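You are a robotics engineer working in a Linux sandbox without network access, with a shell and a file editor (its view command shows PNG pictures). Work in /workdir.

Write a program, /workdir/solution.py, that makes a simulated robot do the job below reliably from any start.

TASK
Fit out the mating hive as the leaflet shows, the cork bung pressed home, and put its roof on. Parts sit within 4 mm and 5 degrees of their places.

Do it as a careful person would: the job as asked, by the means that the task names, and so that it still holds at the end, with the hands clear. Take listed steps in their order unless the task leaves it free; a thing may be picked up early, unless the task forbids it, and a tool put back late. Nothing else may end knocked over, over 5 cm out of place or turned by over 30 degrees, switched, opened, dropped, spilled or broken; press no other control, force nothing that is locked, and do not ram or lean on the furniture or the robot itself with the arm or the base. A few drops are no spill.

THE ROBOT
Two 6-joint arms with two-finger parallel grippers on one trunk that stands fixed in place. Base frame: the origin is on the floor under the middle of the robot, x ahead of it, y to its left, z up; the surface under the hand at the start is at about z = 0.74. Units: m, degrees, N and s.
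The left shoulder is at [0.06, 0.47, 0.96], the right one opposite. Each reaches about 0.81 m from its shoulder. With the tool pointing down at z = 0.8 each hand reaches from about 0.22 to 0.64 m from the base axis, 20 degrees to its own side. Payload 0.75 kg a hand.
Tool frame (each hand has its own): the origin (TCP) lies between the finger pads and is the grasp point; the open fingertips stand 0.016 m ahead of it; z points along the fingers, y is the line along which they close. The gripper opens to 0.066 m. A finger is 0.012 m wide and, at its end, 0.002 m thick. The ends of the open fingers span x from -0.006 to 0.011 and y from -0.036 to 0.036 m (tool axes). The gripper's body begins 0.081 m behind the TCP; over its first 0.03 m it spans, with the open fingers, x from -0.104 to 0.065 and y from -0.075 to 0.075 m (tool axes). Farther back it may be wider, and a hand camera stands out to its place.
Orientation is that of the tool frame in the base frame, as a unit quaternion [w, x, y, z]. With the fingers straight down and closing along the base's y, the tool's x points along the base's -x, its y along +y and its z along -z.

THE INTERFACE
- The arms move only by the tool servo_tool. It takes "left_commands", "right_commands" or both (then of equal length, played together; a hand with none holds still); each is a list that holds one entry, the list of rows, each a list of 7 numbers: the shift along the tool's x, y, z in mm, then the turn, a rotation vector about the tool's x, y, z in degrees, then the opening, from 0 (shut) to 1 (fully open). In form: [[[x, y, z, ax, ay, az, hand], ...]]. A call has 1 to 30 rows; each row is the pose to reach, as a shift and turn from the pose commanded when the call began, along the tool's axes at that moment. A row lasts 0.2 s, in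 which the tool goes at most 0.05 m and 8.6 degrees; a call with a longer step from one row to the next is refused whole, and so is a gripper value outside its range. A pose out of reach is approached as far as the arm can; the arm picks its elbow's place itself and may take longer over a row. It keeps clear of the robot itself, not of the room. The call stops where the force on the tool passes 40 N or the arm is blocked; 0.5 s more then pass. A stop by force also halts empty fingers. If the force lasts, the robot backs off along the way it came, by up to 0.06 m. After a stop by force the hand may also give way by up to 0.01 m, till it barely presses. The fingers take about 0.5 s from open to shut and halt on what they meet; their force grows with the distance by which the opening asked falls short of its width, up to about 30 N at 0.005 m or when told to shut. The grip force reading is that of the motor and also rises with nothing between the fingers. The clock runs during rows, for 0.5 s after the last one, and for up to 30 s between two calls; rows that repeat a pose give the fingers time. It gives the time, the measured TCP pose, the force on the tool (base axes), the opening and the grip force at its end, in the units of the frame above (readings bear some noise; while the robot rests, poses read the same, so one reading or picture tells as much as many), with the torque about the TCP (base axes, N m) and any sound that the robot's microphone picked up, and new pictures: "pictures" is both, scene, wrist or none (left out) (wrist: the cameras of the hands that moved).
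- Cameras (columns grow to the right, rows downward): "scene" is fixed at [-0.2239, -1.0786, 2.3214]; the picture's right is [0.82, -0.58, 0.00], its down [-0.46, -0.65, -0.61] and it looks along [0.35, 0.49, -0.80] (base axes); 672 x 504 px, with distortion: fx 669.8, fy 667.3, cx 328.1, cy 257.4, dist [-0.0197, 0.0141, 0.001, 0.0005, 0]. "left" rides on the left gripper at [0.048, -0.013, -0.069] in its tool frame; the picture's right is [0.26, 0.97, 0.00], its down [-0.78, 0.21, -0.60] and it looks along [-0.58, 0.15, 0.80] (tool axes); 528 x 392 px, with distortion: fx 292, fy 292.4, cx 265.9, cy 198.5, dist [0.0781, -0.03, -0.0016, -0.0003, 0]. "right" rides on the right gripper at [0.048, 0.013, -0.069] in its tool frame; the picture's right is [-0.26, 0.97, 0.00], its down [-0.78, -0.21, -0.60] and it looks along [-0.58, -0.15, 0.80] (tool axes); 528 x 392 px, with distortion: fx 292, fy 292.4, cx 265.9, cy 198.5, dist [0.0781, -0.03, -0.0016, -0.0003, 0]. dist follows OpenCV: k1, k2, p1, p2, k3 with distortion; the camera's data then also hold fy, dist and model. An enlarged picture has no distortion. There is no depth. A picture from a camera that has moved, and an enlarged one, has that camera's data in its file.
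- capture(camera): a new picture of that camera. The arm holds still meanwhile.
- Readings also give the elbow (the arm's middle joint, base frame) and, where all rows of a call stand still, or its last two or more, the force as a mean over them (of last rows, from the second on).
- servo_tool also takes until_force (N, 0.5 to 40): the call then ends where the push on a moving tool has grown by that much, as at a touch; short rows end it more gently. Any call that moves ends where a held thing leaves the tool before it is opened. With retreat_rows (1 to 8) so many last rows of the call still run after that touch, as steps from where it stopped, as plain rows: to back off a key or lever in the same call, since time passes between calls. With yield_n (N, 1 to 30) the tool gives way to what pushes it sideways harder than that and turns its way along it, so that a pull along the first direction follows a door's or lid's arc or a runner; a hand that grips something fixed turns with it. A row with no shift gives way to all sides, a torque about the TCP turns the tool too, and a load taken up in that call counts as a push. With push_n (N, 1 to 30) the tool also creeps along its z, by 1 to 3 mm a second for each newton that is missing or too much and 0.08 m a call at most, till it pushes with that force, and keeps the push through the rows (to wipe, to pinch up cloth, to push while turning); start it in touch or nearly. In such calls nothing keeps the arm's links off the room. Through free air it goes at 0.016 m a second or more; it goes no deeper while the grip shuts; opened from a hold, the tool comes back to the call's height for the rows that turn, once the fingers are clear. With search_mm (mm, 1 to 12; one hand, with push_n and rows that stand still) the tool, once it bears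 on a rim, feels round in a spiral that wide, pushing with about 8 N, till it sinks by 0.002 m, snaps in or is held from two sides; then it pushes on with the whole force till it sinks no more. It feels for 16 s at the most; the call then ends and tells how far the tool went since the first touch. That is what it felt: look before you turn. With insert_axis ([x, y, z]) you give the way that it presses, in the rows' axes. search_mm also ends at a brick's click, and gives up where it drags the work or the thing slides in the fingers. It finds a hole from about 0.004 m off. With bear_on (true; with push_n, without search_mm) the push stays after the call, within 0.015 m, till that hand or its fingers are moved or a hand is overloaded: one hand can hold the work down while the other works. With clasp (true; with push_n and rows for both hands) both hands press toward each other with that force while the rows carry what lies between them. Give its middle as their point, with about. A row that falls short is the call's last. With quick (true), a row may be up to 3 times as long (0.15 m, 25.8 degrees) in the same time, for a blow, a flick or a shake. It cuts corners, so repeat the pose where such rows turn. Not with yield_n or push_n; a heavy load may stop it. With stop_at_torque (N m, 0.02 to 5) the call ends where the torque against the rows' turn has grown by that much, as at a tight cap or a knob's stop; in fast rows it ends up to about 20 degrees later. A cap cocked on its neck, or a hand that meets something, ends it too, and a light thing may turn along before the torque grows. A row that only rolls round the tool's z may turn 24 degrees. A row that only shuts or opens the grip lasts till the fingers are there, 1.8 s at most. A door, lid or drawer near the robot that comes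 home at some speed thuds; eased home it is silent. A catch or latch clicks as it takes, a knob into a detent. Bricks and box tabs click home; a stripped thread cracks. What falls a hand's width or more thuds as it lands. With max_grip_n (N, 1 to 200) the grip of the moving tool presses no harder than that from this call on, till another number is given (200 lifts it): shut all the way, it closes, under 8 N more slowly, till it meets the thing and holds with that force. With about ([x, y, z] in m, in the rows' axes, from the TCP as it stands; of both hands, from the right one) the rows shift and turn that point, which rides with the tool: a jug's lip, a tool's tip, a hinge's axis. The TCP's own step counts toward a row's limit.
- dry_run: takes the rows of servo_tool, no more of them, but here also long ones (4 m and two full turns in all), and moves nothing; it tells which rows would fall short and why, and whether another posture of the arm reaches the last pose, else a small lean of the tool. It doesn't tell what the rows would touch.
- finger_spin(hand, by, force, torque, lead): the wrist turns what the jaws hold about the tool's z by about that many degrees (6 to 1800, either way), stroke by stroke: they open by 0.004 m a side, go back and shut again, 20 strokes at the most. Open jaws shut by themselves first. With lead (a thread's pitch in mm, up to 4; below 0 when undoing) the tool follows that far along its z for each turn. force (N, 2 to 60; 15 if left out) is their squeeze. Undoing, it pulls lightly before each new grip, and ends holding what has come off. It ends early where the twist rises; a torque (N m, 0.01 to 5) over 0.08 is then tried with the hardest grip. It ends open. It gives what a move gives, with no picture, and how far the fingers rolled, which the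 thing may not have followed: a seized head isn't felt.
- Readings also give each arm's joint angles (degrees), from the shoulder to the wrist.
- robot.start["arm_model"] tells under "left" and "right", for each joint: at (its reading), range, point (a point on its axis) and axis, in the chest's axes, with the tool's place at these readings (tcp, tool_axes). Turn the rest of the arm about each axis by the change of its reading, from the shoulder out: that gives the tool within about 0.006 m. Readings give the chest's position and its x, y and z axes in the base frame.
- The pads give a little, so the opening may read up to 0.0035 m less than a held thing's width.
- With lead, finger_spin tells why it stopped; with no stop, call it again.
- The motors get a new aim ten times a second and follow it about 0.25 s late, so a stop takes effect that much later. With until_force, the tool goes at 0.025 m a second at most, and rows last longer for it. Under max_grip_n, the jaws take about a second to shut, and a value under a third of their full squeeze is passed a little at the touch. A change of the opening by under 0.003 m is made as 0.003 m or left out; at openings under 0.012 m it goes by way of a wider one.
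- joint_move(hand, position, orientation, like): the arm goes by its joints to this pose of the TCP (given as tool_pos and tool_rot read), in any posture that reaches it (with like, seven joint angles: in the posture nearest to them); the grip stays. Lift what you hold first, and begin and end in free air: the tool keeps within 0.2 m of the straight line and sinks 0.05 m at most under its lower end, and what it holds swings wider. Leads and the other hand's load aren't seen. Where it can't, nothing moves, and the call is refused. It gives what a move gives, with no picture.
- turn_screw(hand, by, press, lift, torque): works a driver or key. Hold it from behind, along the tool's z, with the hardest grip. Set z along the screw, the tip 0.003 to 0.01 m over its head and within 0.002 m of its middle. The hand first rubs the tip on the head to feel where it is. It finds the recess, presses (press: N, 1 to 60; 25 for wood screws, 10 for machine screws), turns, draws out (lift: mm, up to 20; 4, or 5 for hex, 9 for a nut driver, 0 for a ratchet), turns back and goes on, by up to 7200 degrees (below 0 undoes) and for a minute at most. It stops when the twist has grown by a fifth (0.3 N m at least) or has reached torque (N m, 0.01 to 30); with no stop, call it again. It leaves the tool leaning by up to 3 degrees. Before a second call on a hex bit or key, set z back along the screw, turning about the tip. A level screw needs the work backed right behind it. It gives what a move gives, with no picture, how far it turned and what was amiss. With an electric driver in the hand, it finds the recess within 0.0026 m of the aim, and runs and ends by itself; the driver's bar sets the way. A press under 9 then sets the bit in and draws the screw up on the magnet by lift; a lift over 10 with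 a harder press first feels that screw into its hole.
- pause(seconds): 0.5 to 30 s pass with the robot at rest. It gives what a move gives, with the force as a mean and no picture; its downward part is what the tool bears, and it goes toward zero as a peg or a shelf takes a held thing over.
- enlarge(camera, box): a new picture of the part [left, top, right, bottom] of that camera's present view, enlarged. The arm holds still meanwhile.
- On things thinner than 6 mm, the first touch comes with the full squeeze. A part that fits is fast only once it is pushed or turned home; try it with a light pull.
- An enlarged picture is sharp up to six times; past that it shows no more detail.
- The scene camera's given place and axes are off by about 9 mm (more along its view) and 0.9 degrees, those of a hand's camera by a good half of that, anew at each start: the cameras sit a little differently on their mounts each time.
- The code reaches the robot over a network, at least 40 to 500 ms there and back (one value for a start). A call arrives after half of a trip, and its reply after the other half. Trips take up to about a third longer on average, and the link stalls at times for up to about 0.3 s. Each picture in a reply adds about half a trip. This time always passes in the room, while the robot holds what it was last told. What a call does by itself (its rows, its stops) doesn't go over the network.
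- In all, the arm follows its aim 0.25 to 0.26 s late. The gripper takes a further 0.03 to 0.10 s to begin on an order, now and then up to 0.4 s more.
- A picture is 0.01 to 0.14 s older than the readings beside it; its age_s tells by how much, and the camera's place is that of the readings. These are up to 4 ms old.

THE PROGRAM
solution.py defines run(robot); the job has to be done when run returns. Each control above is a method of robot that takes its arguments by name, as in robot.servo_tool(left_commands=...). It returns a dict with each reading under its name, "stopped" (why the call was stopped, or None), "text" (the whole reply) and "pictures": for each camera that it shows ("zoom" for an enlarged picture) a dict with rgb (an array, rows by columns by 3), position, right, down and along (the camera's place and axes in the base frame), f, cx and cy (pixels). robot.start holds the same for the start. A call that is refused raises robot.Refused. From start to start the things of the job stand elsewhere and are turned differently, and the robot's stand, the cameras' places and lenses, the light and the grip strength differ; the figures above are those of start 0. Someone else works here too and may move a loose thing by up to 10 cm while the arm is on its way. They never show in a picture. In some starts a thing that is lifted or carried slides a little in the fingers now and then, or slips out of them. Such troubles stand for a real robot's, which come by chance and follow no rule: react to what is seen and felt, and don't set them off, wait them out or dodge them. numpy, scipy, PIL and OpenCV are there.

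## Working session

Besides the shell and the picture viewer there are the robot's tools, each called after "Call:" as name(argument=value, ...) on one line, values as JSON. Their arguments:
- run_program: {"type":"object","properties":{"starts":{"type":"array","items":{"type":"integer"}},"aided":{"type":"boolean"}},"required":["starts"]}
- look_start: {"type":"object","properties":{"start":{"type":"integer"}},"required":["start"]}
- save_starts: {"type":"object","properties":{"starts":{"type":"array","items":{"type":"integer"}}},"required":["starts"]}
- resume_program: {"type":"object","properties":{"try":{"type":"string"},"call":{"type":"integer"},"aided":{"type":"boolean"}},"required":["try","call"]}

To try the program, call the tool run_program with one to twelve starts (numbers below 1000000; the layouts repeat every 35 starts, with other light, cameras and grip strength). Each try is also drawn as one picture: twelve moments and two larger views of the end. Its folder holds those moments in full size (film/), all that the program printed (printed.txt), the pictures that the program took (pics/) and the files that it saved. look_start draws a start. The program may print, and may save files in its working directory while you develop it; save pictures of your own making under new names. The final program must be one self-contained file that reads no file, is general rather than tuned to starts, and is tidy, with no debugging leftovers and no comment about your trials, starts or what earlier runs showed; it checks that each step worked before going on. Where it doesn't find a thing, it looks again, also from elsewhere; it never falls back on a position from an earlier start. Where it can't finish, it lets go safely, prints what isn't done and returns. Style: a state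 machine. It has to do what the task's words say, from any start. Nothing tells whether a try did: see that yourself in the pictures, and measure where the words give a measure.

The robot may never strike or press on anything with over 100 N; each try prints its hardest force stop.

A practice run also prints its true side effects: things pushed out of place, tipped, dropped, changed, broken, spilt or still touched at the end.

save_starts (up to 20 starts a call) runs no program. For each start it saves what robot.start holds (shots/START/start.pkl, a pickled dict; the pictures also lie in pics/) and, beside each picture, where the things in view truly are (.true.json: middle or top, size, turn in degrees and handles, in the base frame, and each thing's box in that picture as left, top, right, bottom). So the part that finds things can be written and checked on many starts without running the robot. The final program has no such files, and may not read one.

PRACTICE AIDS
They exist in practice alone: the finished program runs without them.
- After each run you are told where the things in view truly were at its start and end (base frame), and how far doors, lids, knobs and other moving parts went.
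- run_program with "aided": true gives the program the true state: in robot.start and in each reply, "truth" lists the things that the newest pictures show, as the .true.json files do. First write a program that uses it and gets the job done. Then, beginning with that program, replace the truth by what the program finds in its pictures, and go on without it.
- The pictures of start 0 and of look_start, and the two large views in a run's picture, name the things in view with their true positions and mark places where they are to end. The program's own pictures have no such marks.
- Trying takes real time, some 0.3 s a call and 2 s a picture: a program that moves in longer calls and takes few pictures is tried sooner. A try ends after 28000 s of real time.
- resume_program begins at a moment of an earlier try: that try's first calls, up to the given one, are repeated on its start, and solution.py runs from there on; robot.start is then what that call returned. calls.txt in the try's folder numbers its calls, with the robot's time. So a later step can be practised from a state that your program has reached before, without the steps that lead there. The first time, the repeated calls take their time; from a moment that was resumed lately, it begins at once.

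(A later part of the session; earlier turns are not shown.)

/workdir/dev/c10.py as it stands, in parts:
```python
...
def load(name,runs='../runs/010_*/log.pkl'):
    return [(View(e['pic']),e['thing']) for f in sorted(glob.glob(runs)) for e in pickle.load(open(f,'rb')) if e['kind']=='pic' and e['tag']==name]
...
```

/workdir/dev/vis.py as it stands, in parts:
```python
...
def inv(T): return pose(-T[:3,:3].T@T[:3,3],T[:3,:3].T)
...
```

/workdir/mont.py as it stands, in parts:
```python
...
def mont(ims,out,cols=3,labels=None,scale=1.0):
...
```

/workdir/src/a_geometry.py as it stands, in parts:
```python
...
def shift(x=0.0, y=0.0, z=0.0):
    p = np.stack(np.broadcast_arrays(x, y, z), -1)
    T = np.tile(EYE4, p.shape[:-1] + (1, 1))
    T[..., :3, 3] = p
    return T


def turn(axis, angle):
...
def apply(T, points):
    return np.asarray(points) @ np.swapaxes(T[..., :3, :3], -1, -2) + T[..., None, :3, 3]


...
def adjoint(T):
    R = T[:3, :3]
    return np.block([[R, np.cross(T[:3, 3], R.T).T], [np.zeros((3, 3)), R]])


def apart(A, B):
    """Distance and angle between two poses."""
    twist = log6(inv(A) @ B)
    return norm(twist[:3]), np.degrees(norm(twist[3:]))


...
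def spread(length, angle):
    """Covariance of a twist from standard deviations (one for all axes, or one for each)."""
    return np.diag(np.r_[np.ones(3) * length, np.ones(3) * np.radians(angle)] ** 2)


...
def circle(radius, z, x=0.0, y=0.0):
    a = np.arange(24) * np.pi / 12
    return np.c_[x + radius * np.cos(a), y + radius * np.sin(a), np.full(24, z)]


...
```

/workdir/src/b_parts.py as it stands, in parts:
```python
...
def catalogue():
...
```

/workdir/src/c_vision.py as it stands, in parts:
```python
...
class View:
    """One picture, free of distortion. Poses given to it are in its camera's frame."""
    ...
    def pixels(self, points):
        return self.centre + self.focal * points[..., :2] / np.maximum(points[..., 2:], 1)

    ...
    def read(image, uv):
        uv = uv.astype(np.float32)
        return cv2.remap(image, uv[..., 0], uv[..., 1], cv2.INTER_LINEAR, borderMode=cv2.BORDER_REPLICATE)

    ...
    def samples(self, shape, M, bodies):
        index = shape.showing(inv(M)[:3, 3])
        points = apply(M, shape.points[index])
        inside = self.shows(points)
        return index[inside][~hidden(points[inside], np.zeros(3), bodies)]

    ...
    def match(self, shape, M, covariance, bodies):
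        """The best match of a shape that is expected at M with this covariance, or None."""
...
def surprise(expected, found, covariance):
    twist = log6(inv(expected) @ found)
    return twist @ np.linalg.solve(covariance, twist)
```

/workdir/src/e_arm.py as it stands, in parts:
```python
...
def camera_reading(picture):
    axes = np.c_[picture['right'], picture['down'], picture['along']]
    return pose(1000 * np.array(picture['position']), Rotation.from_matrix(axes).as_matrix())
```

View /workdir/start0/pics/000_scene.png

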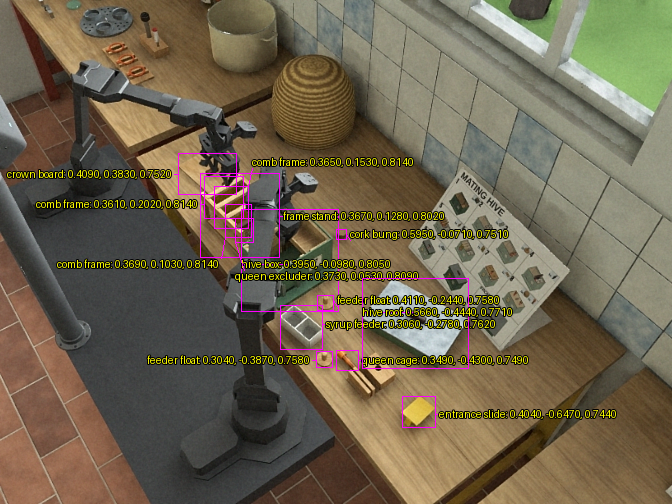

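```bash
cd /workdir && ls pics runs runs/010_start8 && cat show2.py && cat dev/e5.py && python3 show2.py 2>/dev/null | head -60
```

```text
pics:
a.png
b.png
leaf.png
scenes_0.png
scenes_12.png
scenes_18.png
scenes_6.png

runs:
002_start0
003_start0
004_start1
006_start4
007_start11
007_start15
007_start8
008_start39
008_start4
009_start1
009_start2
009_start37
010_start11
010_start8

runs/010_start8:
calls.txt
film
film.png
log.pkl
pics
printed.txt
solution.py
import json,sys,glob,pickle,numpy as np
names=['hive box','frame stand','syrup feeder','feeder float','entrance slide','crown board','queen cage','hive roof','cork bung','slotted block']
D={}
for s in range(35):
    try: 
        th={}
        for c in ['scene','left','right']:
            for t in json.load(open(f'shots/{s}/pics/000_{c}.true.json'))['things']:
                th[(t['name'],tuple(t['centre']))]=t
        D[s]=list(th.values())
    except: continue
print(set(t['name'] for s in D for t in D[s]))
for n in names:
    print(n)
    print('  '+' | '.join('%d: %.2f %.2f %.3f y%d t%d'%(s,*t['centre'],t['yaw'],t['tilt']) for s in D for t in D[s] if t['name']==n))
for s in D:
    p=pickle.load(open(f'shots/{s}/start.pkl','rb'))
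    c=p['pictures']['scene']
    print(s,p['left_tool_pos'],p['right_tool_pos'],p['chest position'],c['position'],c['f'], c['rgb'].shape, p['pictures']['left']['f'], p['arm_model']['left']['point'][1])
print(p['pictures']['left'].keys())
def run(robot):
    log=[]
    try: main(robot,log)
    finally: pickle.dump(log,open('log.pkl','wb'))
def main(robot,log):
    st=robot.start; rng=np.random.default_rng(int(abs(st['left_tool_pos'][0])*1e4))
    sides=['left','right']; S={'left':np.array([60,470,960.]),'right':np.array([60,-470,960.])}
    rd=lambda r,s:pose(np.array(r[s+'_tool_pos'])*1000,q2R(r[s+'_tool_rot']))
    C={s:rd(st,s) for s in sides}; Q={s:ik(S[s],C[s])[0] for s in sides}; G={s:1.0 for s in sides}
    MT={s:inv(C[s])@View(st['pictures'][s]).T for s in sides}
    def go(T,hold=0,n=1,tag=''):
        d={s:log6(inv(C[s])@T[s]) for s in T}
        n=int(max([n]+[np.ceil(np.linalg.norm(x[:3])/30) for x in d.values()]+[np.ceil(np.degrees(np.linalg.norm(x[3:]))/7) for x in d.values()]))
        r=robot.servo_tool(**{s+'_commands':[[[*map(float,d[s][:3]*k/n),*map(float,np.degrees(d[s][3:])*k/n),G[s]] for k in list(range(1,n+1))+[n]*hold]] for s in T})
        for s in T:
            C[s]=T[s]; q0=Q[s]; Q[s]=ik(S[s],rd(r,s))[0]
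            log.append(dict(kind='go',side=s,q=Q[s],q0=q0,qc=ik(S[s],T[s])[0],n=n,hold=hold,tag=tag,r=r))
    def jgo(s,T):
        a,b=ik(S[s],C[s])[0],ik(S[s],T)[0]; n=int(np.abs(b-a).max()/.9)+1
        for k in range(1,n+1): go({s:fk(S[s],a+(b-a)*k/n)},tag='j')
    D=DOWN
    for x,y,z,yaw,lean in [(330,250,1000,-30,0),(450,250,980,-20,0),(560,300,960,-10,15),(580,250,980,-20,30),(350,450,950,0,0),(450,500,940,30,0),(400,180,1050,-60,20)]:
        base={s:pose([x,y*m,z],rot('z',yaw*m)@rot('y',-lean)@D) for s,m in zip(sides,(1,-1))}
        go(base,tag='big'); qb=dict(Q)
        for k in range(12):
            amp=np.radians([.6,2.2,1.9,.7,1.4,.7])
            go({s:fk(S[s],Q[s]+(qb[s]-Q[s])*.3+amp*rng.uniform(-1,1,6)*(1.5 if k%2 else .9)) for s in sides},n=1+k%3,tag='small')
        go(dict(C),hold=8,tag='hold')
    def snap(s,box=None,tag='grip',thing=None):
        r=robot.capture(camera=s) if box is None else robot.enlarge(camera=s,box=box)
        log.append(dict(kind='pic',side=s,pic=list(r['pictures'].values())[0],tag=tag,T=dict((t,fk(S[t],Q[t])) for t in sides),g=dict(G),thing=thing))
    TL=pose([330,130,1030],rot('z',-105)@rot('y',-45)@D)
    for yaw,g in [(0,1),(45,1),(90,1),(135,1),(180,1),(90,0),(0,.4)]:
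        G['right']=g
        go({'left':TL,'right':pose([330,-70,980],rot('z',yaw)@D)},hold=3); snap('left',[100,110,420,350]); 
        if yaw in(0,90): snap('left',[185,120,345,240])
        if g<1 or yaw==0: snap('right',tag='own')
    G['right']=1.
    go({'left':pose([300,450,1080],D),'right':pose([300,-450,1080],D)})
    done=set()
    for t in st['truth']:
        if t['name'] in done or t['name'] in('hive box','leaflet','comb frame','queen excluder'): continue
        done.add(t['name']); c=np.array(t['centre'])*1000; s='left' if c[1]>0 else 'right'; big=max(t['size'])>.15; used=[]
        for el in (42,65,50) if big else (40,62):
            best=None
            for az in range(-120,130,15):
                u=rot('z',az)@rot('y',el)@[1,0,0]; r=rot('z',az)@[0,1,0]; Rc=np.c_[r,np.cross(u,r),u]
                T=pose(c-u*(400 if big else 330),Rc@rot('x',-8))@inv(MT[s]); q,d=ik(S[s],T); q=np.degrees(q)
                if 300<d<570 and 25<q[4]<115 and abs(q[3])<70 and abs(q[5])<130 and -60<q[1] and abs(q[0])<80 and T[2,3]>900:
                    sc=min([abs(az-a) for a in used]+[90])-abs(q[5])*.1
                    if best is None or sc>best[0]: best=(sc,az,T)
            if best is None: continue
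            used.append(best[1]); jgo(s,best[2]); w=292*max(max(t['size'])*1000*(1.35 if big else 1.6),100)/(400 if big else 330)
            snap(s,[int(266-w/2),int(157-w*3/8),int(266+w/2),int(157+w*3/8)],t['name'],t)
{'slotted block', 'cork bung', 'crown board', 'queen excluder', 'frame stand', 'hive roof', 'comb frame', 'hive box', 'syrup feeder', 'queen cage', 'feeder float', 'entrance slide'}
hive box
  0: 0.40 -0.10 0.805 y3 t0 | 1: 0.55 -0.15 0.805 y175 t0 | 2: 0.51 -0.16 0.805 y-88 t0 | 3: 0.48 -0.02 0.805 y-88 t0 | 4: 0.42 -0.10 0.805 y0 t0 | 5: 0.42 -0.17 0.805 y-90 t0 | 6: 0.45 -0.17 0.805 y-90 t0 | 7: 0.62 -0.29 0.805 y65 t0 | 8: 0.48 -0.06 0.805 y-91 t0 | 9: 0.59 -0.19 0.805 y179 t0 | 10: 0.61 -0.07 0.805 y6 t0 | 11: 0.64 -0.12 0.805 y11 t0 | 12: 0.51 -0.02 0.805 y-84 t0 | 13: 0.56 -0.02 0.805 y101 t0 | 14: 0.57 -0.13 0.805 y-4 t0 | 15: 0.55 -0.09 0.805 y81 t0 | 16: 0.66 -0.12 0.805 y172 t0 | 17: 0.54 -0.06 0.805 y163 t0 | 18: 0.53 -0.24 0.805 y-166 t0 | 19: 0.53 -0.03 0.805 y3 t0
frame stand
  0: 0.37 0.13 0.802 y-85 t0 | 1: 0.47 0.09 0.802 y-113 t0 | 2: 0.42 0.08 0.802 y-85 t0 | 3: 0.48 0.22 0.802 y-92 t0 | 4: 0.45 0.16 0.802 y-74 t0 | 5: 0.50 0.09 0.802 y-82 t0 | 6: 0.47 0.08 0.802 y-80 t0 | 7: 0.49 -0.00 0.802 y-67 t0 | 8: 0.49 0.19 0.802 y-90 t0 | 9: 0.46 0.09 0.802 y-59 t0 | 10: 0.47 0.16 0.802 y-113 t0 | 11: 0.46 0.15 0.802 y-96 t0 | 12: 0.39 0.22 0.802 y-93 t0 | 13: 0.37 0.24 0.802 y-110 t0 | 14: 0.50 0.09 0.802 y-98 t0 | 15: 0.56 0.20 0.802 y-83 t0 | 16: 0.51 0.10 0.802 y-90 t0 | 17: 0.39 0.26 0.802 y-97 t0 | 18: 0.43 0.05 0.802 y-112 t0
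syrup feeder
  0: 0.31 -0.28 0.762 y10 t0 | 1: 0.35 -0.18 0.762 y-180 t0 | 2: 0.34 -0.34 0.762 y152 t0 | 3: 0.32 -0.12 0.762 y-176 t0 | 4: 0.58 -0.04 0.762 y-179 t0 | 5: 0.37 -0.34 0.762 y-116 t0 | 6: 0.43 -0.71 0.762 y-64 t0 | 7: 0.39 -0.47 0.762 y55 t0 | 8: 0.32 -0.25 0.762 y-112 t0 | 9: 0.38 -0.41 0.762 y-89 t0 | 10: 0.38 -0.22 0.762 y-84 t0 | 11: 0.39 -0.16 0.762 y4 t0 | 12: 0.44 -0.26 0.762 y-78 t0 | 13: 0.34 -0.23 0.762 y-91 t0 | 14: 0.42 -0.34 0.762 y81 t0 | 15: 0.41 -0.26 0.762 y-90 t0 | 16: 0.49 -0.33 0.762 y-88 t0 | 17: 0.33 -0.16 0.762 y31 t0 | 18: 0.38 -0.40 0.762 y-94 t0 | 19: 0.36 -0.23 0.762 y-22 t0
feeder float
  0: 0.30 -0.39 0.758 y133 t0 | 0: 0.41 -0.24 0.758 y-104 t0 | 1: 0.45 -0.61 0.758 y-138 t0 | 1: 0.47 -0.36 0.758 y-96 t0 | 2: 0.44 -0.36 0.758 y-83 t0 | 2: 0.43 -0.45 0.758 y58 t0 | 3: 0.47 -0.23 0.758 y-99 t0 | 3: 0.37 -0.29 0.758 y-109 t0 | 4: 0.39 -0.24 0.758 y89 t0 | 4: 0.47 -0.28 0.758 y8 t0 | 5: 0.31 -0.43 0.758 y-83 t0 | 5: 0.52 -0.39 0.758 y-101 t0 | 6: 0.30 -0.13 0.758 y39 t0 | 6: 0.64 -0.18 0.758 y-134 t0 | 7: 0.45 -0.24 0.758 y-165 t0 | 7: 0.41 -0.77 0.758 y-75 t0 | 8: 0.31 -0.37 0.758 y134 t0 | 8: 0.44 -0.40 0.758 y24 t0 | 9: 0.41 -0.18 0.758 y-145 t0 | 9: 0.43 -0.28 0.758 y69 t0 | 10: 0.29 -0.30 0.758 y-87 t0 | 10: 0.39 -0.30 0.758 y-80 t0 | 11: 0.38 -0.37 0.758 y85 t0 | 11: 0.45 -0.28 0.758 y-76 t0 | 12: 0.33 -0.30 0.758 y174 t0 | 12: 0.59 -0.25 0.758 y147 t0 | 13: 0.33 -0.31 0.758 y-77 t0 | 13: 0.53 -0.22 0.758 y-55 t0 | 14: 0.31 -0.39 0.758 y113 t0 | 14: 0.40 -0.06 0.758 y-84 t0 | 15: 0.33 -0.34 0.758 y33 t0 | 15: 0.41 -0.36 0.758 y-155 t0 | 16: 0.38 -0.38 0.758 y-35 t0 | 16: 0.45 -0.21 0.758 y145 t0 | 17: 0.36 -0.29 0.758 y136 t0 | 17: 0.31 -0.50 0.758 y125 t0 | 18: 0.32 -0.21 0.758 y-162 t0 | 18: 0.29 -0.52 0.758 y-19 t0 | 19: 0.39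 -0.55 0.758 y4 t0 | 19: 0.46 -0.29 0.758 y-93 t0
entrance slide
  0: 0.40 -0.65 0.744 y-79 t71 | 1: 0.35 -0.37 0.744 y168 t71 | 2: 0.64 -0.32 0.744 y31 t71 | 3: 0.41 -0.36 0.765 y5 t41 | 4: 0.32 -0.35 0.744 y-118 t71 | 5: 0.63 -0.33 0.744 y-150 t71 | 6: 0.36 -0.39 0.744 y142 t71 | 7: 0.32 -0.66 0.744 y-158 t71 | 8: 0.32 -0.57 0.753 y-129 t90 | 9: 0.32 -0.54 0.744 y177 t71 | 10: 0.42 -0.43 0.744 y21 t71 | 11: 0.33 -0.29 0.744 y-74 t71 | 12: 0.34 -0.03 0.744 y-157 t71 | 13: 0.33 -0.09 0.744 y-76 t71 | 14: 0.32 -0.49 0.744 y174 t71 | 15: 0.32 -0.42 0.744 y-3 t71 | 16: 0.37 -0.48 0.744 y176 t71 | 17: 0.30 -0.39 0.764 y89 t52 | 18: 0.32 -0.72 0.744 y-108 t71 | 19: 0.57 -0.44 0.744 y77 t71
crown board
  0: 0.41 0.38 0.752 y-83 t0 | 1: 0.52 0.40 0.752 y60 t0 | 2: 0.44 0.31 0.752 y-159 t0 | 3: 0.45 0.44 0.752 y-10 t0 | 4: 0.49 0.46 0.752 y95 t0 | 5: 0.55 0.33 0.752 y160 t0 | 6: 0.56 0.37 0.752 y-116 t0 | 7: 0.51 0.30 0.752 y-7 t0 | 8: 0.38 0.38 0.752 y3 t0 | 9: 0.51 0.37 0.752 y-16 t0 | 10: 0.38 0.42 0.752 y-157 t0 | 11: 0.54 0.38 0.752 y26 t0 | 12: 0.54 0.45 0.752 y89 t0 | 13: 0.51 0.53 0.752 y47 t0 | 14: 0.49 0.35 0.752 y-82 t0 | 15: 0.47 0.44 0.752 y9 t0 | 16: 0.52 0.37 0.752 y38 t0 | 17: 0.54 0.49 0.752 y-169 t0 | 18: 0.42 0.35 0.752 y16 t0 | 19: 0.52 0.42 0.752 y17 t0
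queen cage
  0: 0.35 -0.43 0.749 y4 t85 | 1: 0.53 -0.50 0.773 y161 t0 | 2: 0.38 -0.24 0.773 y-39 t0 | 3: 0.64 -0.10 0.773 y44 t0 | 4: 0.33 -0.23 0.773 y-42 t0 | 5: 0.38 -0.46 0.773 y-64 t0 | 6: 0.29 -0.24 0.773 y104 t0 | 7: 0.41 -0.56 0.749 y6 t85 | 8: 0.46 -0.51 0.773 y-120 t0 | 9: 0.41 -0.66 0.773 y-89 t0 | 10: 0.60 -0.22 0.773 y54 t0 | 11: 0.45 -0.11 0.773 y-119 t0 | 12: 0.31 -0.16 0.773 y16 t0 | 13: 0.29 -0.49 0.773 y135 t0 | 14: 0.40 -0.63 0.773 y74 t0 | 15: 0.32 -0.19 0.773 y-40 t0 | 16: 0.73 -0.29 0.773 y85 t0 | 17: 0.47 -0.52 0.773 y20 t0 | 18: 0.27 -0.62 0.773 y-5 t0 | 19: 0.45 -0.52 0.773 y109 t0
hive roof
  0: 0.57 -0.44 0.771 y-70 t0 | 1: 0.65 -0.44 0.771 y-86 t0 | 2: 0.61 -0.55 0.771 y81 t0 | 3: 0.62 -0.45 0.771 y-116 t0 | 4: 0.63 -0.41 0.771 y81 t0 | 5: 0.61 -0.60 0.771 y95 t0 | 6: 0.57 -0.47 0.771 y78 t0 | 7: 0.62 -0.67 0.771 y166 t0 | 8: 0.58 -0.35 0.771 y85 t0 | 9: 0.62 -0.49 0.771 y-147 t0 | 10: 0.59 -0.47 0.771 y81 t0 | 11: 0.63 -0.40 0.771 y70 t0 | 12: 0.62 -0.41 0.771 y-179 t0 | 13: 0.57 -0.39 0.771 y-170 t0 | 14: 0.63 -0.39 0.771 y118 t0 | 15: 0.56 -0.35 0.771 y-91 t0 | 16: 0.67 -0.53 0.771 y-69 t0 | 17: 0.58 -0.32 0.771 y178 t0 | 18: 0.55 -0.59 0.771 y-80 t0 | 19: 0.62 -0.30 0.771 y-175 t0
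cork bung
  0: 0.59 -0.07 0.751 y36 t0 | 1: 0.34 0.02 0.751 y8 t0 | 2: 0.36 -0.11 0.751 y-40 t0 | 3: 0.58 -0.21 0.751 y-44 t0 | 4: 0.68 -0.17 0.751 y99 t0 | 6: 0.28 -0.33 0.751 y-49 t0 | 7: 0.38 -0.16 0.751 y-89 t0 | 8: 0.35 -0.04 0.751 y79 t0 | 9: 0.54 -0.32 0.751 y37 t0 | 10: 0.35 -0.13 0.751 y-45 t0 | 11: 0.42 -0.04 0.751 y143 t0 | 12: 0.47 -0.17 0.751 y175 t0 | 13: 0.32 0.05 0.751 y-1 t0 | 14: 0.45 -0.26 0.751 y128 t0 | 15: 0.38 -0.13 0.751 y153 t0 | 16: 0.43 -0.14 0.751 y74 t0 | 17: 0.54 0.14 0.751 y104 t0 | 18: 0.36 -0.12 0.751 y167 t0 | 19: 0.34 -0.06 0.751 y-134 t0
slotted block
  3: 0.37 -0.40 0.757 y-87 t0 | 4: 0.41 -0.46 0.757 y-90 t0 | 5: 0.35 -0.56 0.757 y-90 t0 | 8: 0.33 -0.47 0.757 y-92 t0 | 9: 0.41 -0.56 0.757 y-90 t0 | 11: 0.41 -0.46 0.757 y-90 t0 | 12: 0.41 -0.41 0.757 y-90 t0 | 17: 0.34 -0.40 0.757 y-91 t0 | 19: 0.41 -0.41 0.757 y-90 t0
0 [0.3288, 0.1324, 0.9935] [0.3028, -0.1838, 1.074] [-0.0002, -0.0, 0.96] [-0.2239 -1.0786  2.3214] 669.8 (504, 672, 3) 292.0 [0.06, 0.47, 0.0]
1 [0.2754, 0.0907, 1.0649] [0.3115, -0.1688, 1.0542] [0.0002, 0.0001, 0.9598] [ 0.1197 -0.9541  1.4733] 539.8 (504, 672, 3) 292.0 [0.06, 0.47, 0.0]
2 [0.3494, 0.0592, 0.991] [0.3348, -0.2509, 1.0796] [-0.0002, -0.0, 0.9601] [0.0252 0.2947 1.7678] 550.9 (504, 672, 3) 292.0 [0.06, 0.47, 0.0]
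3 [0.332, 0.1241, 0.9925] [0.3349, -0.1152, 0.9932] [0.0001, -0.0, 0.9601] [-0.3329 -0.8414  1.7392] 635.2 (504, 672, 3) 292.0 [0.06, 0.47, 0.0]
4 [0.3252, 0.1415, 1.0601] [0.3339, -0.1178, 1.0265] [0.0001, 0.0, 0.96] [ 0.4486 -0.8629  1.5337] 477.1 (504, 672, 3) 292.0 [0.06, 0.47, 0.0]
5 [0.3513, 0.0396, 0.9914] [0.3832, -0.2752, 1.0514] [-0.0, -0.0001, 0.9601] [-0.088   0.543   2.1257] 607.9 (504, 672, 3) 292.0 [0.06, 0.47, 0.0]
6 [0.2812, 0.0696, 1.052] [0.2968, -0.1934, 1.1215] [0.0001, -0.0, 0.9599] [ 0.0144 -1.2805  1.7131] 644.4 (504, 672, 3) 292.0 [0.06, 0.47, 0.0]
7 [0.3484, 0.0645, 0.9932] [0.3513, -0.2264, 1.0533] [0.0001, 0.0, 0.96] [ 0.2011 -1.0999  1.4675] 468.6 (504, 672, 3) 292.0 [0.06, 0.47, 0.0]
8 [0.3332, 0.1203, 1.0225] [0.3755, -0.1844, 1.0137] [0.0001, -0.0, 0.9601] [0.0096 0.2557 2.2098] 669.8 (504, 672, 3) 292.0 [0.06, 0.47, 0.0]
9 [0.2848, 0.0544, 1.062] [0.3993, -0.2323, 1.0209] [-0.0001, -0.0001, 0.96] [ 0.2462 -0.979   1.5014] 464.2 (504, 672, 3) 292.0 [0.06, 0.47, 0.0]
10 [0.2716, 0.1023, 1.0679] [0.2709, -0.1027, 1.0734] [0.0001, 0.0, 0.96] [-0.4146  0.9675  2.2845] 669.8 (504, 672, 3) 292.0 [0.06, 0.47, 0.0]
11 [0.3176, 0.1581, 1.0499] [0.3232, -0.1443, 1.0206] [0.0002, 0.0001, 0.9599] [ 0.3544 -1.0295  1.4581] 538.6 (504, 672, 3) 292.0 [0.06, 0.47, 0.0]
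12 [0.3257, 0.1393, 1.0142] [0.3309, -0.1256, 1.0131] [0.0001, 0.0001, 0.9601] [ 0.309  -0.8578  1.4998] 521.5 (504, 672, 3) 292.0 [0.06, 0.47, 0.0]
13 [0.3404, 0.243, 1.0614] [0.2765, -0.0867, 1.0785] [-0.0001, 0.0001, 0.9599] [-0.3578 -0.7563  1.8245] 669.8 (504, 672, 3) 292.0 [0.06, 0.47, 0.0]
14 [0.3419, 0.0936, 0.9928] [0.2929, -0.1992, 1.1031] [-0.0001, -0.0001, 0.96] [ 0.1975 -0.877   1.5522] 462.4 (504, 672, 3) 292.0 [0.06, 0.47, 0.0]
15 [0.328, 0.1342, 1.0539] [0.2602, -0.1268, 1.0811] [0.0001, 0.0002, 0.9602] [ 0.403  -0.9461  1.4973] 510.2 (504, 672, 3) 292.0 [0.06, 0.47, 0.0]
16 [0.3418, 0.0912, 0.9942] [0.3169, -0.1577, 1.0478] [0.0, -0.0001, 0.96] [ 0.2914 -1.0027  1.5317] 563.7 (504, 672, 3) 292.0 [0.06, 0.47, 0.0]
17 [0.3018, 0.1863, 1.1154] [0.3383, -0.1029, 1.0443] [0.0, 0.0001, 0.96] [-0.4434 -1.0922  2.0312] 669.8 (504, 672, 3) 292.0 [0.06, 0.47, 0.0]
18 [0.3411, 0.0949, 1.0264] [0.2805, -0.2172, 1.124] [0.0, 0.0, 0.9601] [ 0.175  -0.7737  1.8091] 457.5 (504, 672, 3) 292.0 [0.06, 0.47, 0.0]
19 [0.3305, 0.7125, 1.0187] [0.3741, -0.1867, 0.9943] [-0.0001, 0.0001, 0.9599] [ 0.3298 -0.6183  1.8527] 351.4 (504, 672, 3) 292.0 [0.06, 0.47, 0.0]
dict_keys(['position', 'right', 'down', 'along', 'f', 'cx', 'cy', 'fy', 'dist', 'model', 'age_s', 'rgb'])
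```

View /workdir/pics/leaf.png

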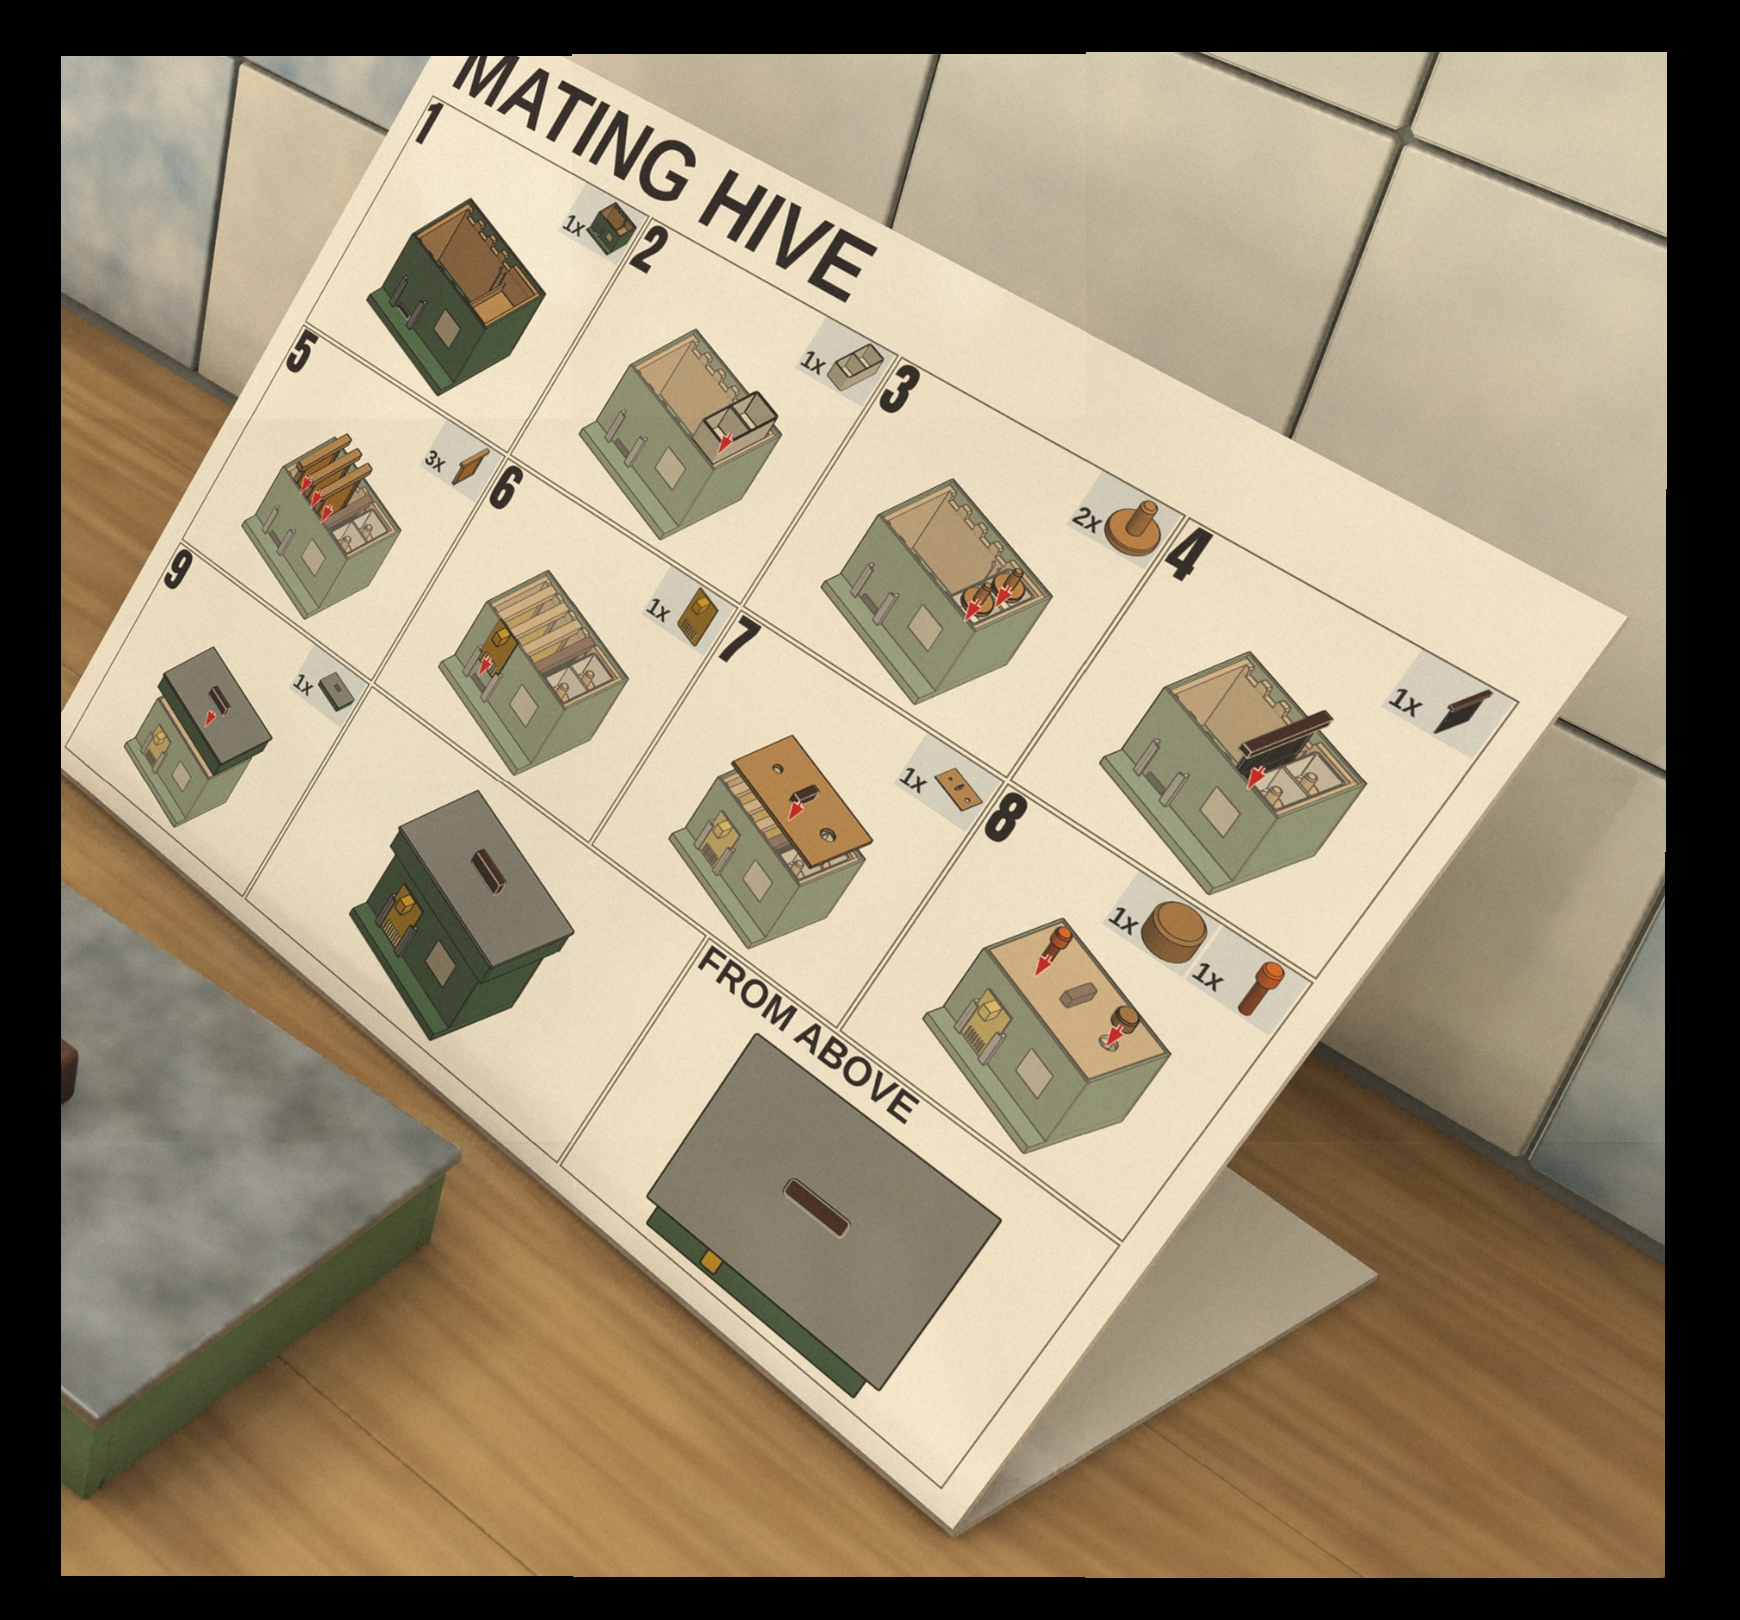

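```bash
cd /workdir && cat mont.py && python3 - <<'E'
import pickle,numpy as np
from mont import mont
from PIL import Image
L=pickle.load(open('runs/010_start8/log.pkl','rb'))
P=[e for e in L if e['kind']=='pic']
print([(e['tag'],e['pic']['rgb'].shape) for e in P])
ims=[Image.fromarray(e['pic']['rgb']).resize((400,300)) for e in P]
W=6;H=(len(ims)+W-1)//W
o=Image.new('RGB',(W*330,H*248))
for i,m in enumerate(ims): o.paste(m.resize((330,248)),((i%W)*330,(i//W)*248))
o.save('pics/a.png')
E
```

```text
import sys, cv2, numpy as np
def mont(ims,out,cols=3,labels=None,scale=1.0):
    ims=[cv2.imread(i) if isinstance(i,str) else i for i in ims]
    if scale!=1: ims=[cv2.resize(i,None,fx=scale,fy=scale,interpolation=cv2.INTER_AREA if scale<1 else cv2.INTER_CUBIC) for i in ims]
    w=max(i.shape[1] for i in ims); h=max(i.shape[0] for i in ims); cols=min(cols,len(ims)); rows=(len(ims)+cols-1)//cols
    W=np.zeros((rows*h,cols*w,3),np.uint8)
    for k,i in enumerate(ims):
        y,x=k//cols*h,k%cols*w
        W[y:y+i.shape[0],x:x+i.shape[1]]=i
        cv2.putText(W,str(labels[k] if labels else k),(x+4,y+16),0,0.55,(0,255,255),2)
    cv2.imwrite(out,W)
if __name__=='__main__':
    import os
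    mont(sys.argv[4:],sys.argv[1],int(sys.argv[2]),[os.path.basename(f)[:-4] for f in sys.argv[4:]],float(sys.argv[3]))
[('grip', (393, 528, 3)), ('grip', (393, 528, 3)), ('own', (392, 528, 3)), ('grip', (393, 528, 3)), ('grip', (393, 528, 3)), ('grip', (393, 528, 3)), ('grip', (393, 528, 3)), ('grip', (393, 528, 3)), ('grip', (393, 528, 3)), ('grip', (393, 528, 3)), ('own', (392, 528, 3)), ('grip', (393, 528, 3)), ('grip', (393, 528, 3)), ('own', (392, 528, 3)), ('syrup feeder', (393, 528, 3)), ('syrup feeder', (393, 528, 3)), ('feeder float', (393, 528, 3)), ('feeder float', (393, 528, 3)), ('entrance slide', (393, 528, 3)), ('entrance slide', (393, 528, 3)), ('crown board', (393, 528, 3)), ('crown board', (393, 528, 3)), ('crown board', (393, 528, 3)), ('queen cage', (393, 528, 3)), ('queen cage', (393, 528, 3)), ('hive roof', (393, 528, 3)), ('hive roof', (393, 528, 3)), ('hive roof', (393, 528, 3)), ('cork bung', (393, 528, 3)), ('cork bung', (393, 528, 3)), ('frame stand', (393, 528, 3)), ('frame stand', (393, 528, 3)), ('frame stand', (393, 528, 3)), ('slotted block', (393, 528, 3)), ('slotted block', (393, 528, 3))]
```

```bash
cd /workdir && cat > build.py <<'E'
"""build.py [hooks files...] : src/*.py (+hooks) -> solution.py ; always also dev/hive.py (no hooks)"""
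import sys,glob
src=''.join(open(f).read() for f in sorted(glob.glob('/workdir/src/[a-z]_*.py')))
open('/workdir/dev/hive.py','w').write(src)
if len(sys.argv)>1:
    extra=''.join('\n\n'+open(f).read() for f in sys.argv[1:] if f!='final')
    open('/workdir/solution.py','w').write(src+extra)
    print('solution.py',(src+extra).count('\n'),'lines')
E
cat > dev/util.py <<'E'
import sys,pickle,time; sys.path[:0]=['/workdir','/workdir/dev']
from hive import *
from mont import mont
np.set_printoptions(precision=2,suppress=True,linewidth=170)
NAMES={'hive box':'box','frame stand':'stand','syrup feeder':'feeder','feeder float':'float','entrance slide':'slide','crown board':'crown board','queen cage':'cage','hive roof':'roof','cork bung':'cork','slotted block':'block','comb frame':'frame','queen excluder':'excluder'}
def draw(view,shape,M,bodies=(),im=None,col=(0,255,0),k=1):
    if im is None: im=cv2.resize(np.ascontiguousarray(view.rgb[...,::-1]).astype(np.uint8),None,fx=k,fy=k,interpolation=cv2.INTER_CUBIC)
    idx=view.samples(shape,M,bodies)
    for u,v in (view.pixels(apply(M,shape.points[idx]))+.5)*k-.5: cv2.circle(im,(int(u*16),int(v*16)),12,col,-1,cv2.LINE_AA,4)
    return im
E
python3 build.py && python3 - <<'E'
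import sys; sys.path.insert(0,'/workdir/dev')
from util import *
t=time.time(); K=catalogue(); print('catalogue',time.time()-t,{k:(len(v.shape.points),len(v.shape.probes),len(v.grips)) for k,v in K.items()})
L=pickle.load(open('/workdir/dev/layouts.pkl','rb'))
for s in (0,3,8,17):
    for t in L[s]:
        if s==0 or t['name'] in('entrance slide','slotted block'): print(s,{k:v for k,v in t.items() if k not in('box',)})
E
```

```text
catalogue 0.1688225269317627 {'box': (2478, 513, 144), 'stand': (1506, 360, 0), 'block': (784, 103, 0), 'feeder': (1386, 66, 36), 'float': (624, 65, 12), 'excluder': (584, 78, 54), 'frame': (976, 72, 54), 'slide': (376, 39, 22), 'crown board': (712, 78, 36), 'cork': (336, 92, 12), 'cage': (936, 64, 12), 'roof': (924, 156, 36)}
0 {'name': 'hive box', 'centre': [0.395, -0.098, 0.805], 'size': [0.216, 0.169, 0.131], 'yaw': 3.0, 'tilt': 0, 'foot_top_z': [0.74, 0.871]}
0 {'name': 'comb frame', 'centre': [0.361, 0.202, 0.814], 'size': [0.016, 0.129, 0.1], 'yaw': -85.0, 'tilt': 0, 'foot_top_z': [0.764, 0.864]}
0 {'name': 'comb frame', 'centre': [0.365, 0.153, 0.814], 'size': [0.016, 0.129, 0.1], 'yaw': -85.0, 'tilt': 0, 'foot_top_z': [0.764, 0.864]}
0 {'name': 'comb frame', 'centre': [0.369, 0.103, 0.814], 'size': [0.016, 0.129, 0.1], 'yaw': -85.0, 'tilt': 0, 'foot_top_z': [0.764, 0.864]}
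0 {'name': 'queen excluder', 'centre': [0.373, 0.053, 0.809], 'size': [0.016, 0.129, 0.109], 'yaw': -85.0, 'tilt': 0, 'foot_top_z': [0.755, 0.864]}
0 {'name': 'syrup feeder', 'centre': [0.306, -0.278, 0.762], 'size': [0.054, 0.112, 0.044], 'yaw': 10.0, 'tilt': 0, 'foot_top_z': [0.74, 0.784]}
0 {'name': 'feeder float', 'centre': [0.304, -0.387, 0.758], 'size': [0.044, 0.044, 0.036], 'yaw': 133.0, 'tilt': 0, 'foot_top_z': [0.74, 0.776]}
0 {'name': 'feeder float', 'centre': [0.411, -0.244, 0.758], 'size': [0.044, 0.044, 0.036], 'yaw': -104.0, 'tilt': 0, 'foot_top_z': [0.74, 0.776]}
0 {'name': 'entrance slide', 'centre': [0.404, -0.647, 0.744], 'size': [0.05, 0.026, 0.084], 'yaw': -79.0, 'tilt': 71, 'foot_top_z': [0.719, 0.77]}
0 {'name': 'crown board', 'centre': [0.409, 0.383, 0.752], 'size': [0.206, 0.129, 0.024], 'yaw': -83.0, 'tilt': 0, 'foot_top_z': [0.74, 0.764]}
0 {'name': 'queen cage', 'centre': [0.349, -0.43, 0.749], 'size': [0.022, 0.022, 0.067], 'yaw': 4.0, 'tilt': 85, 'foot_top_z': [0.734, 0.765]}
0 {'name': 'hive roof', 'centre': [0.566, -0.444, 0.771], 'size': [0.241, 0.164, 0.062], 'yaw': -70.0, 'tilt': 0, 'foot_top_z': [0.74, 0.802]}
0 {'name': 'cork bung', 'centre': [0.595, -0.071, 0.751], 'size': [0.03, 0.03, 0.022], 'yaw': 36.0, 'tilt': 0, 'foot_top_z': [0.74, 0.761]}
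0 {'name': 'frame stand', 'centre': [0.367, 0.128, 0.802], 'size': [0.2, 0.139, 0.125], 'yaw': -85.0, 'tilt': 0, 'foot_top_z': [0.74, 0.865]}
3 {'name': 'entrance slide', 'centre': [0.406, -0.365, 0.765], 'size': [0.05, 0.026, 0.084], 'yaw': 5.0, 'tilt': 41, 'foot_top_z': [0.725, 0.805]}
3 {'name': 'slotted block', 'centre': [0.372, -0.403, 0.757], 'size': [0.08, 0.1, 0.035], 'yaw': -87.0, 'tilt': 0, 'foot_top_z': [0.74, 0.775]}
8 {'name': 'entrance slide', 'centre': [0.319, -0.575, 0.753], 'size': [0.05, 0.026, 0.084], 'yaw': -129.0, 'tilt': 90, 'foot_top_z': [0.74, 0.765]}
8 {'name': 'slotted block', 'centre': [0.33, -0.465, 0.757], 'size': [0.08, 0.1, 0.035], 'yaw': -92.0, 'tilt': 0, 'foot_top_z': [0.74, 0.775]}
17 {'name': 'entrance slide', 'centre': [0.3, -0.391, 0.764], 'size': [0.05, 0.026, 0.084], 'yaw': 89.0, 'tilt': 52, 'foot_top_z': [0.728, 0.8]}
17 {'name': 'slotted block', 'centre': [0.34, -0.397, 0.757], 'size': [0.08, 0.1, 0.035], 'yaw': -91.0, 'tilt': 0, 'foot_top_z': [0.74, 0.775]}
```

```bash
cd /workdir && cat > dev/truth.py <<'E'
NAMES={'hive box':'box','frame stand':'stand','syrup feeder':'feeder','feeder float':'float','entrance slide':'slide','crown board':'crown board','queen cage':'cage','hive roof':'roof','cork bung':'cork','slotted block':'block','comb frame':'frame','queen excluder':'excluder'}
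CENTRE={'box':(0,-15,65.25),'stand':(0,0,62.25),'feeder':(0,0,22),'float':(0,0,18),'slide':(0,-13,42),'crown board':(0,0,11.9),'cage':(0,0,33.5),'roof':(0,0,31),'cork':(0,0,10.8),'block':(0,0,17.5),'frame':(0,0,-50.15),'excluder':(0,0,-54.5)}
def true_pose(t):
    n=NAMES[t['name']]; tilt=t['tilt']
    if n=='slide' and tilt==90: tilt=-90
    return shift(*np.array(t['centre'])*1000)@turn('z',t['yaw'])@turn('x',tilt if tilt and abs(tilt)>20 else 0)@shift(*-np.array(CENTRE[n],float))
E
cat >> dev/util.py <<'E'
exec(open('/workdir/dev/truth.py').read())
E
python3 - <<'E'
import sys; sys.path.insert(0,'/workdir/dev')
from util import *
K=catalogue(); ims=[];lab=[]
for s in (8,11):
  L=pickle.load(open(f'/workdir/runs/010_start{s}/log.pkl','rb'))
  for e in L:
    if e['kind']!='pic' or e['thing'] is None: continue
    n=NAMES[e['thing']['name']]; v=View.of(e['pic']); C=camera_reading(e['pic']); T=true_pose(e['thing']); M=inv(C)@T
    A=adjoint(inv(M)); cov=A@spread(6,2.5)@A.T
    t=time.time(); m=v.match(K[n].shape,M,cov,[]); dt=time.time()-t
    if m is None: print(n,'none'); continue
    A=adjoint(inv(m.pose)); m2=v.match(K[n].shape,m.pose,spread(1,1),[])
    print(s,n,'score %.2f %.2f len %.0f surprise %.1f t %.2f'%(m.score,m2.score,m.length,surprise(M,m.pose,cov),dt),'2nd',np.array(apart(m.pose,m2.pose)),'faint %.3f'%v.faint)
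    ims.append(draw(v,K[n].shape,m.pose)); lab.append('%s %.2f'%(n,m.score))
mont(ims[:21],'/workdir/pics/a.png',6,lab[:21],0.62); mont(ims[21:],'/workdir/pics/b.png',6,lab[21:],0.62)
E
```

```text
8 feeder score 0.68 0.68 len 1004 surprise 3.0 t 0.06 2nd [0.09 0.03] faint 0.016
8 feeder score 0.73 0.73 len 1178 surprise 3.4 t 0.06 2nd [0.04 0.01] faint 0.014
8 float score 0.76 0.76 len 365 surprise 1.8 t 0.03 2nd [0.08 0.06] faint 0.012
8 float score 0.72 0.72 len 406 surprise 1.1 t 0.03 2nd [0.04 0.05] faint 0.010
8 slide score 0.77 0.77 len 447 surprise 2.7 t 0.04 2nd [0.11 0.11] faint 0.011
8 slide score 0.81 0.81 len 459 surprise 1.6 t 0.03 2nd [0.04 0.01] faint 0.012
8 crown board score 0.76 0.76 len 1085 surprise 3.0 t 0.04 2nd [0.03 0.01] faint 0.015
8 crown board score 0.78 0.78 len 1004 surprise 3.2 t 0.05 2nd [0.01 0.01] faint 0.015
8 crown board score 0.65 0.65 len 1118 surprise 3.8 t 0.05 2nd [0.01 0.03] faint 0.016
8 cage score 0.85 0.85 len 189 surprise 2.2 t 0.03 2nd [0.11 0.06] faint 0.011
8 cage score 0.82 0.82 len 215 surprise 0.4 t 0.03 2nd [0.03 0.04] faint 0.011
8 roof score 0.76 0.76 len 1463 surprise 5.9 t 0.04 2nd [0.09 0.07] faint 0.016
8 roof score 0.83 0.83 len 947 surprise 4.6 t 0.04 2nd [0.02 0.01] faint 0.015
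8 roof score 0.60 0.60 len 1682 surprise 2.7 t 0.04 2nd [0.05 0.01] faint 0.016
8 cork score 0.73 0.73 len 186 surprise 2.1 t 0.03 2nd [0.13 0.08] faint 0.012
8 cork score 0.66 0.66 len 220 surprise 1.9 t 0.03 2nd [0.14 0.12] faint 0.011
8 stand score 0.55 0.56 len 2952 surprise 3.8 t 0.06 2nd [0.35 0.33] faint 0.022
8 stand score 0.24 0.28 len 2310 surprise 7.3 t 0.08 2nd [2.13 1.02] faint 0.020
8 stand score 0.38 0.38 len 2730 surprise 3.2 t 0.08 2nd [0.14 0.1 ] faint 0.015
8 block score 0.73 0.73 len 1050 surprise 2.8 t 0.05 2nd [0.04 0.01] faint 0.016
8 block score 0.78 0.78 len 1076 surprise 1.8 t 0.05 2nd [0.01 0.01] faint 0.015
11 feeder score 0.63 0.63 len 1062 surprise 7.5 t 0.06 2nd [0.34 0.08] faint 0.017
11 feeder score 0.60 0.65 len 1077 surprise 2.1 t 0.09 2nd [1.56 0.62] faint 0.015
11 float score 0.66 0.66 len 255 surprise 2.4 t 0.03 2nd [0.07 0.02] faint 0.016
11 float score 0.67 0.67 len 420 surprise 2.5 t 0.03 2nd [0.05 0.08] faint 0.012
11 slide score 0.82 0.82 len 388 surprise 2.3 t 0.03 2nd [0.05 0.01] faint 0.015
11 slide score 0.82 0.82 len 381 surprise 3.9 t 0.04 2nd [0.07 0.06] faint 0.012
11 crown board score 0.67 0.67 len 709 surprise 3.6 t 0.04 2nd [0.02 0.03] faint 0.020
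11 crown board score 0.71 0.71 len 1159 surprise 3.4 t 0.05 2nd [0.02 0.05] faint 0.019
11 crown board score 0.68 0.67 len 1107 surprise 2.5 t 0.05 2nd [0.04 0.02] faint 0.019
11 cage score 0.70 0.70 len 211 surprise 2.1 t 0.03 2nd [0.23 0.31] faint 0.015
11 cage score 0.78 0.77 len 213 surprise 3.4 t 0.03 2nd [0.06 0.07] faint 0.015
11 roof score 0.72 0.72 len 1444 surprise 3.5 t 0.04 2nd [0.25 0.05] faint 0.017
11 roof score 0.81 0.81 len 1235 surprise 3.6 t 0.04 2nd [0.06 0.04] faint 0.016
11 roof score 0.75 0.75 len 1362 surprise 1.9 t 0.05 2nd [0.01 0.  ] faint 0.016
11 cork score 0.60 0.60 len 186 surprise 1.7 t 0.03 2nd [0.05 0.09] faint 0.013
11 cork score 0.59 0.59 len 221 surprise 2.4 t 0.03 2nd [0.04 0.07] faint 0.014
11 stand score 0.53 0.53 len 2887 surprise 6.1 t 0.09 2nd [0.01 0.01] faint 0.024
11 stand score 0.22 0.26 len 2306 surprise 4.4 t 0.08 2nd [2.28 1.52] faint 0.024
11 stand score 0.41 0.41 len 1585 surprise 3.4 t 0.10 2nd [0.03 0.02] faint 0.023
11 block score 0.72 0.72 len 1007 surprise 1.8 t 0.08 2nd [0.   0.01] faint 0.016
11 block score 0.73 0.73 len 1146 surprise 3.0 t 0.05 2nd [0.03 0.03] faint 0.016
```

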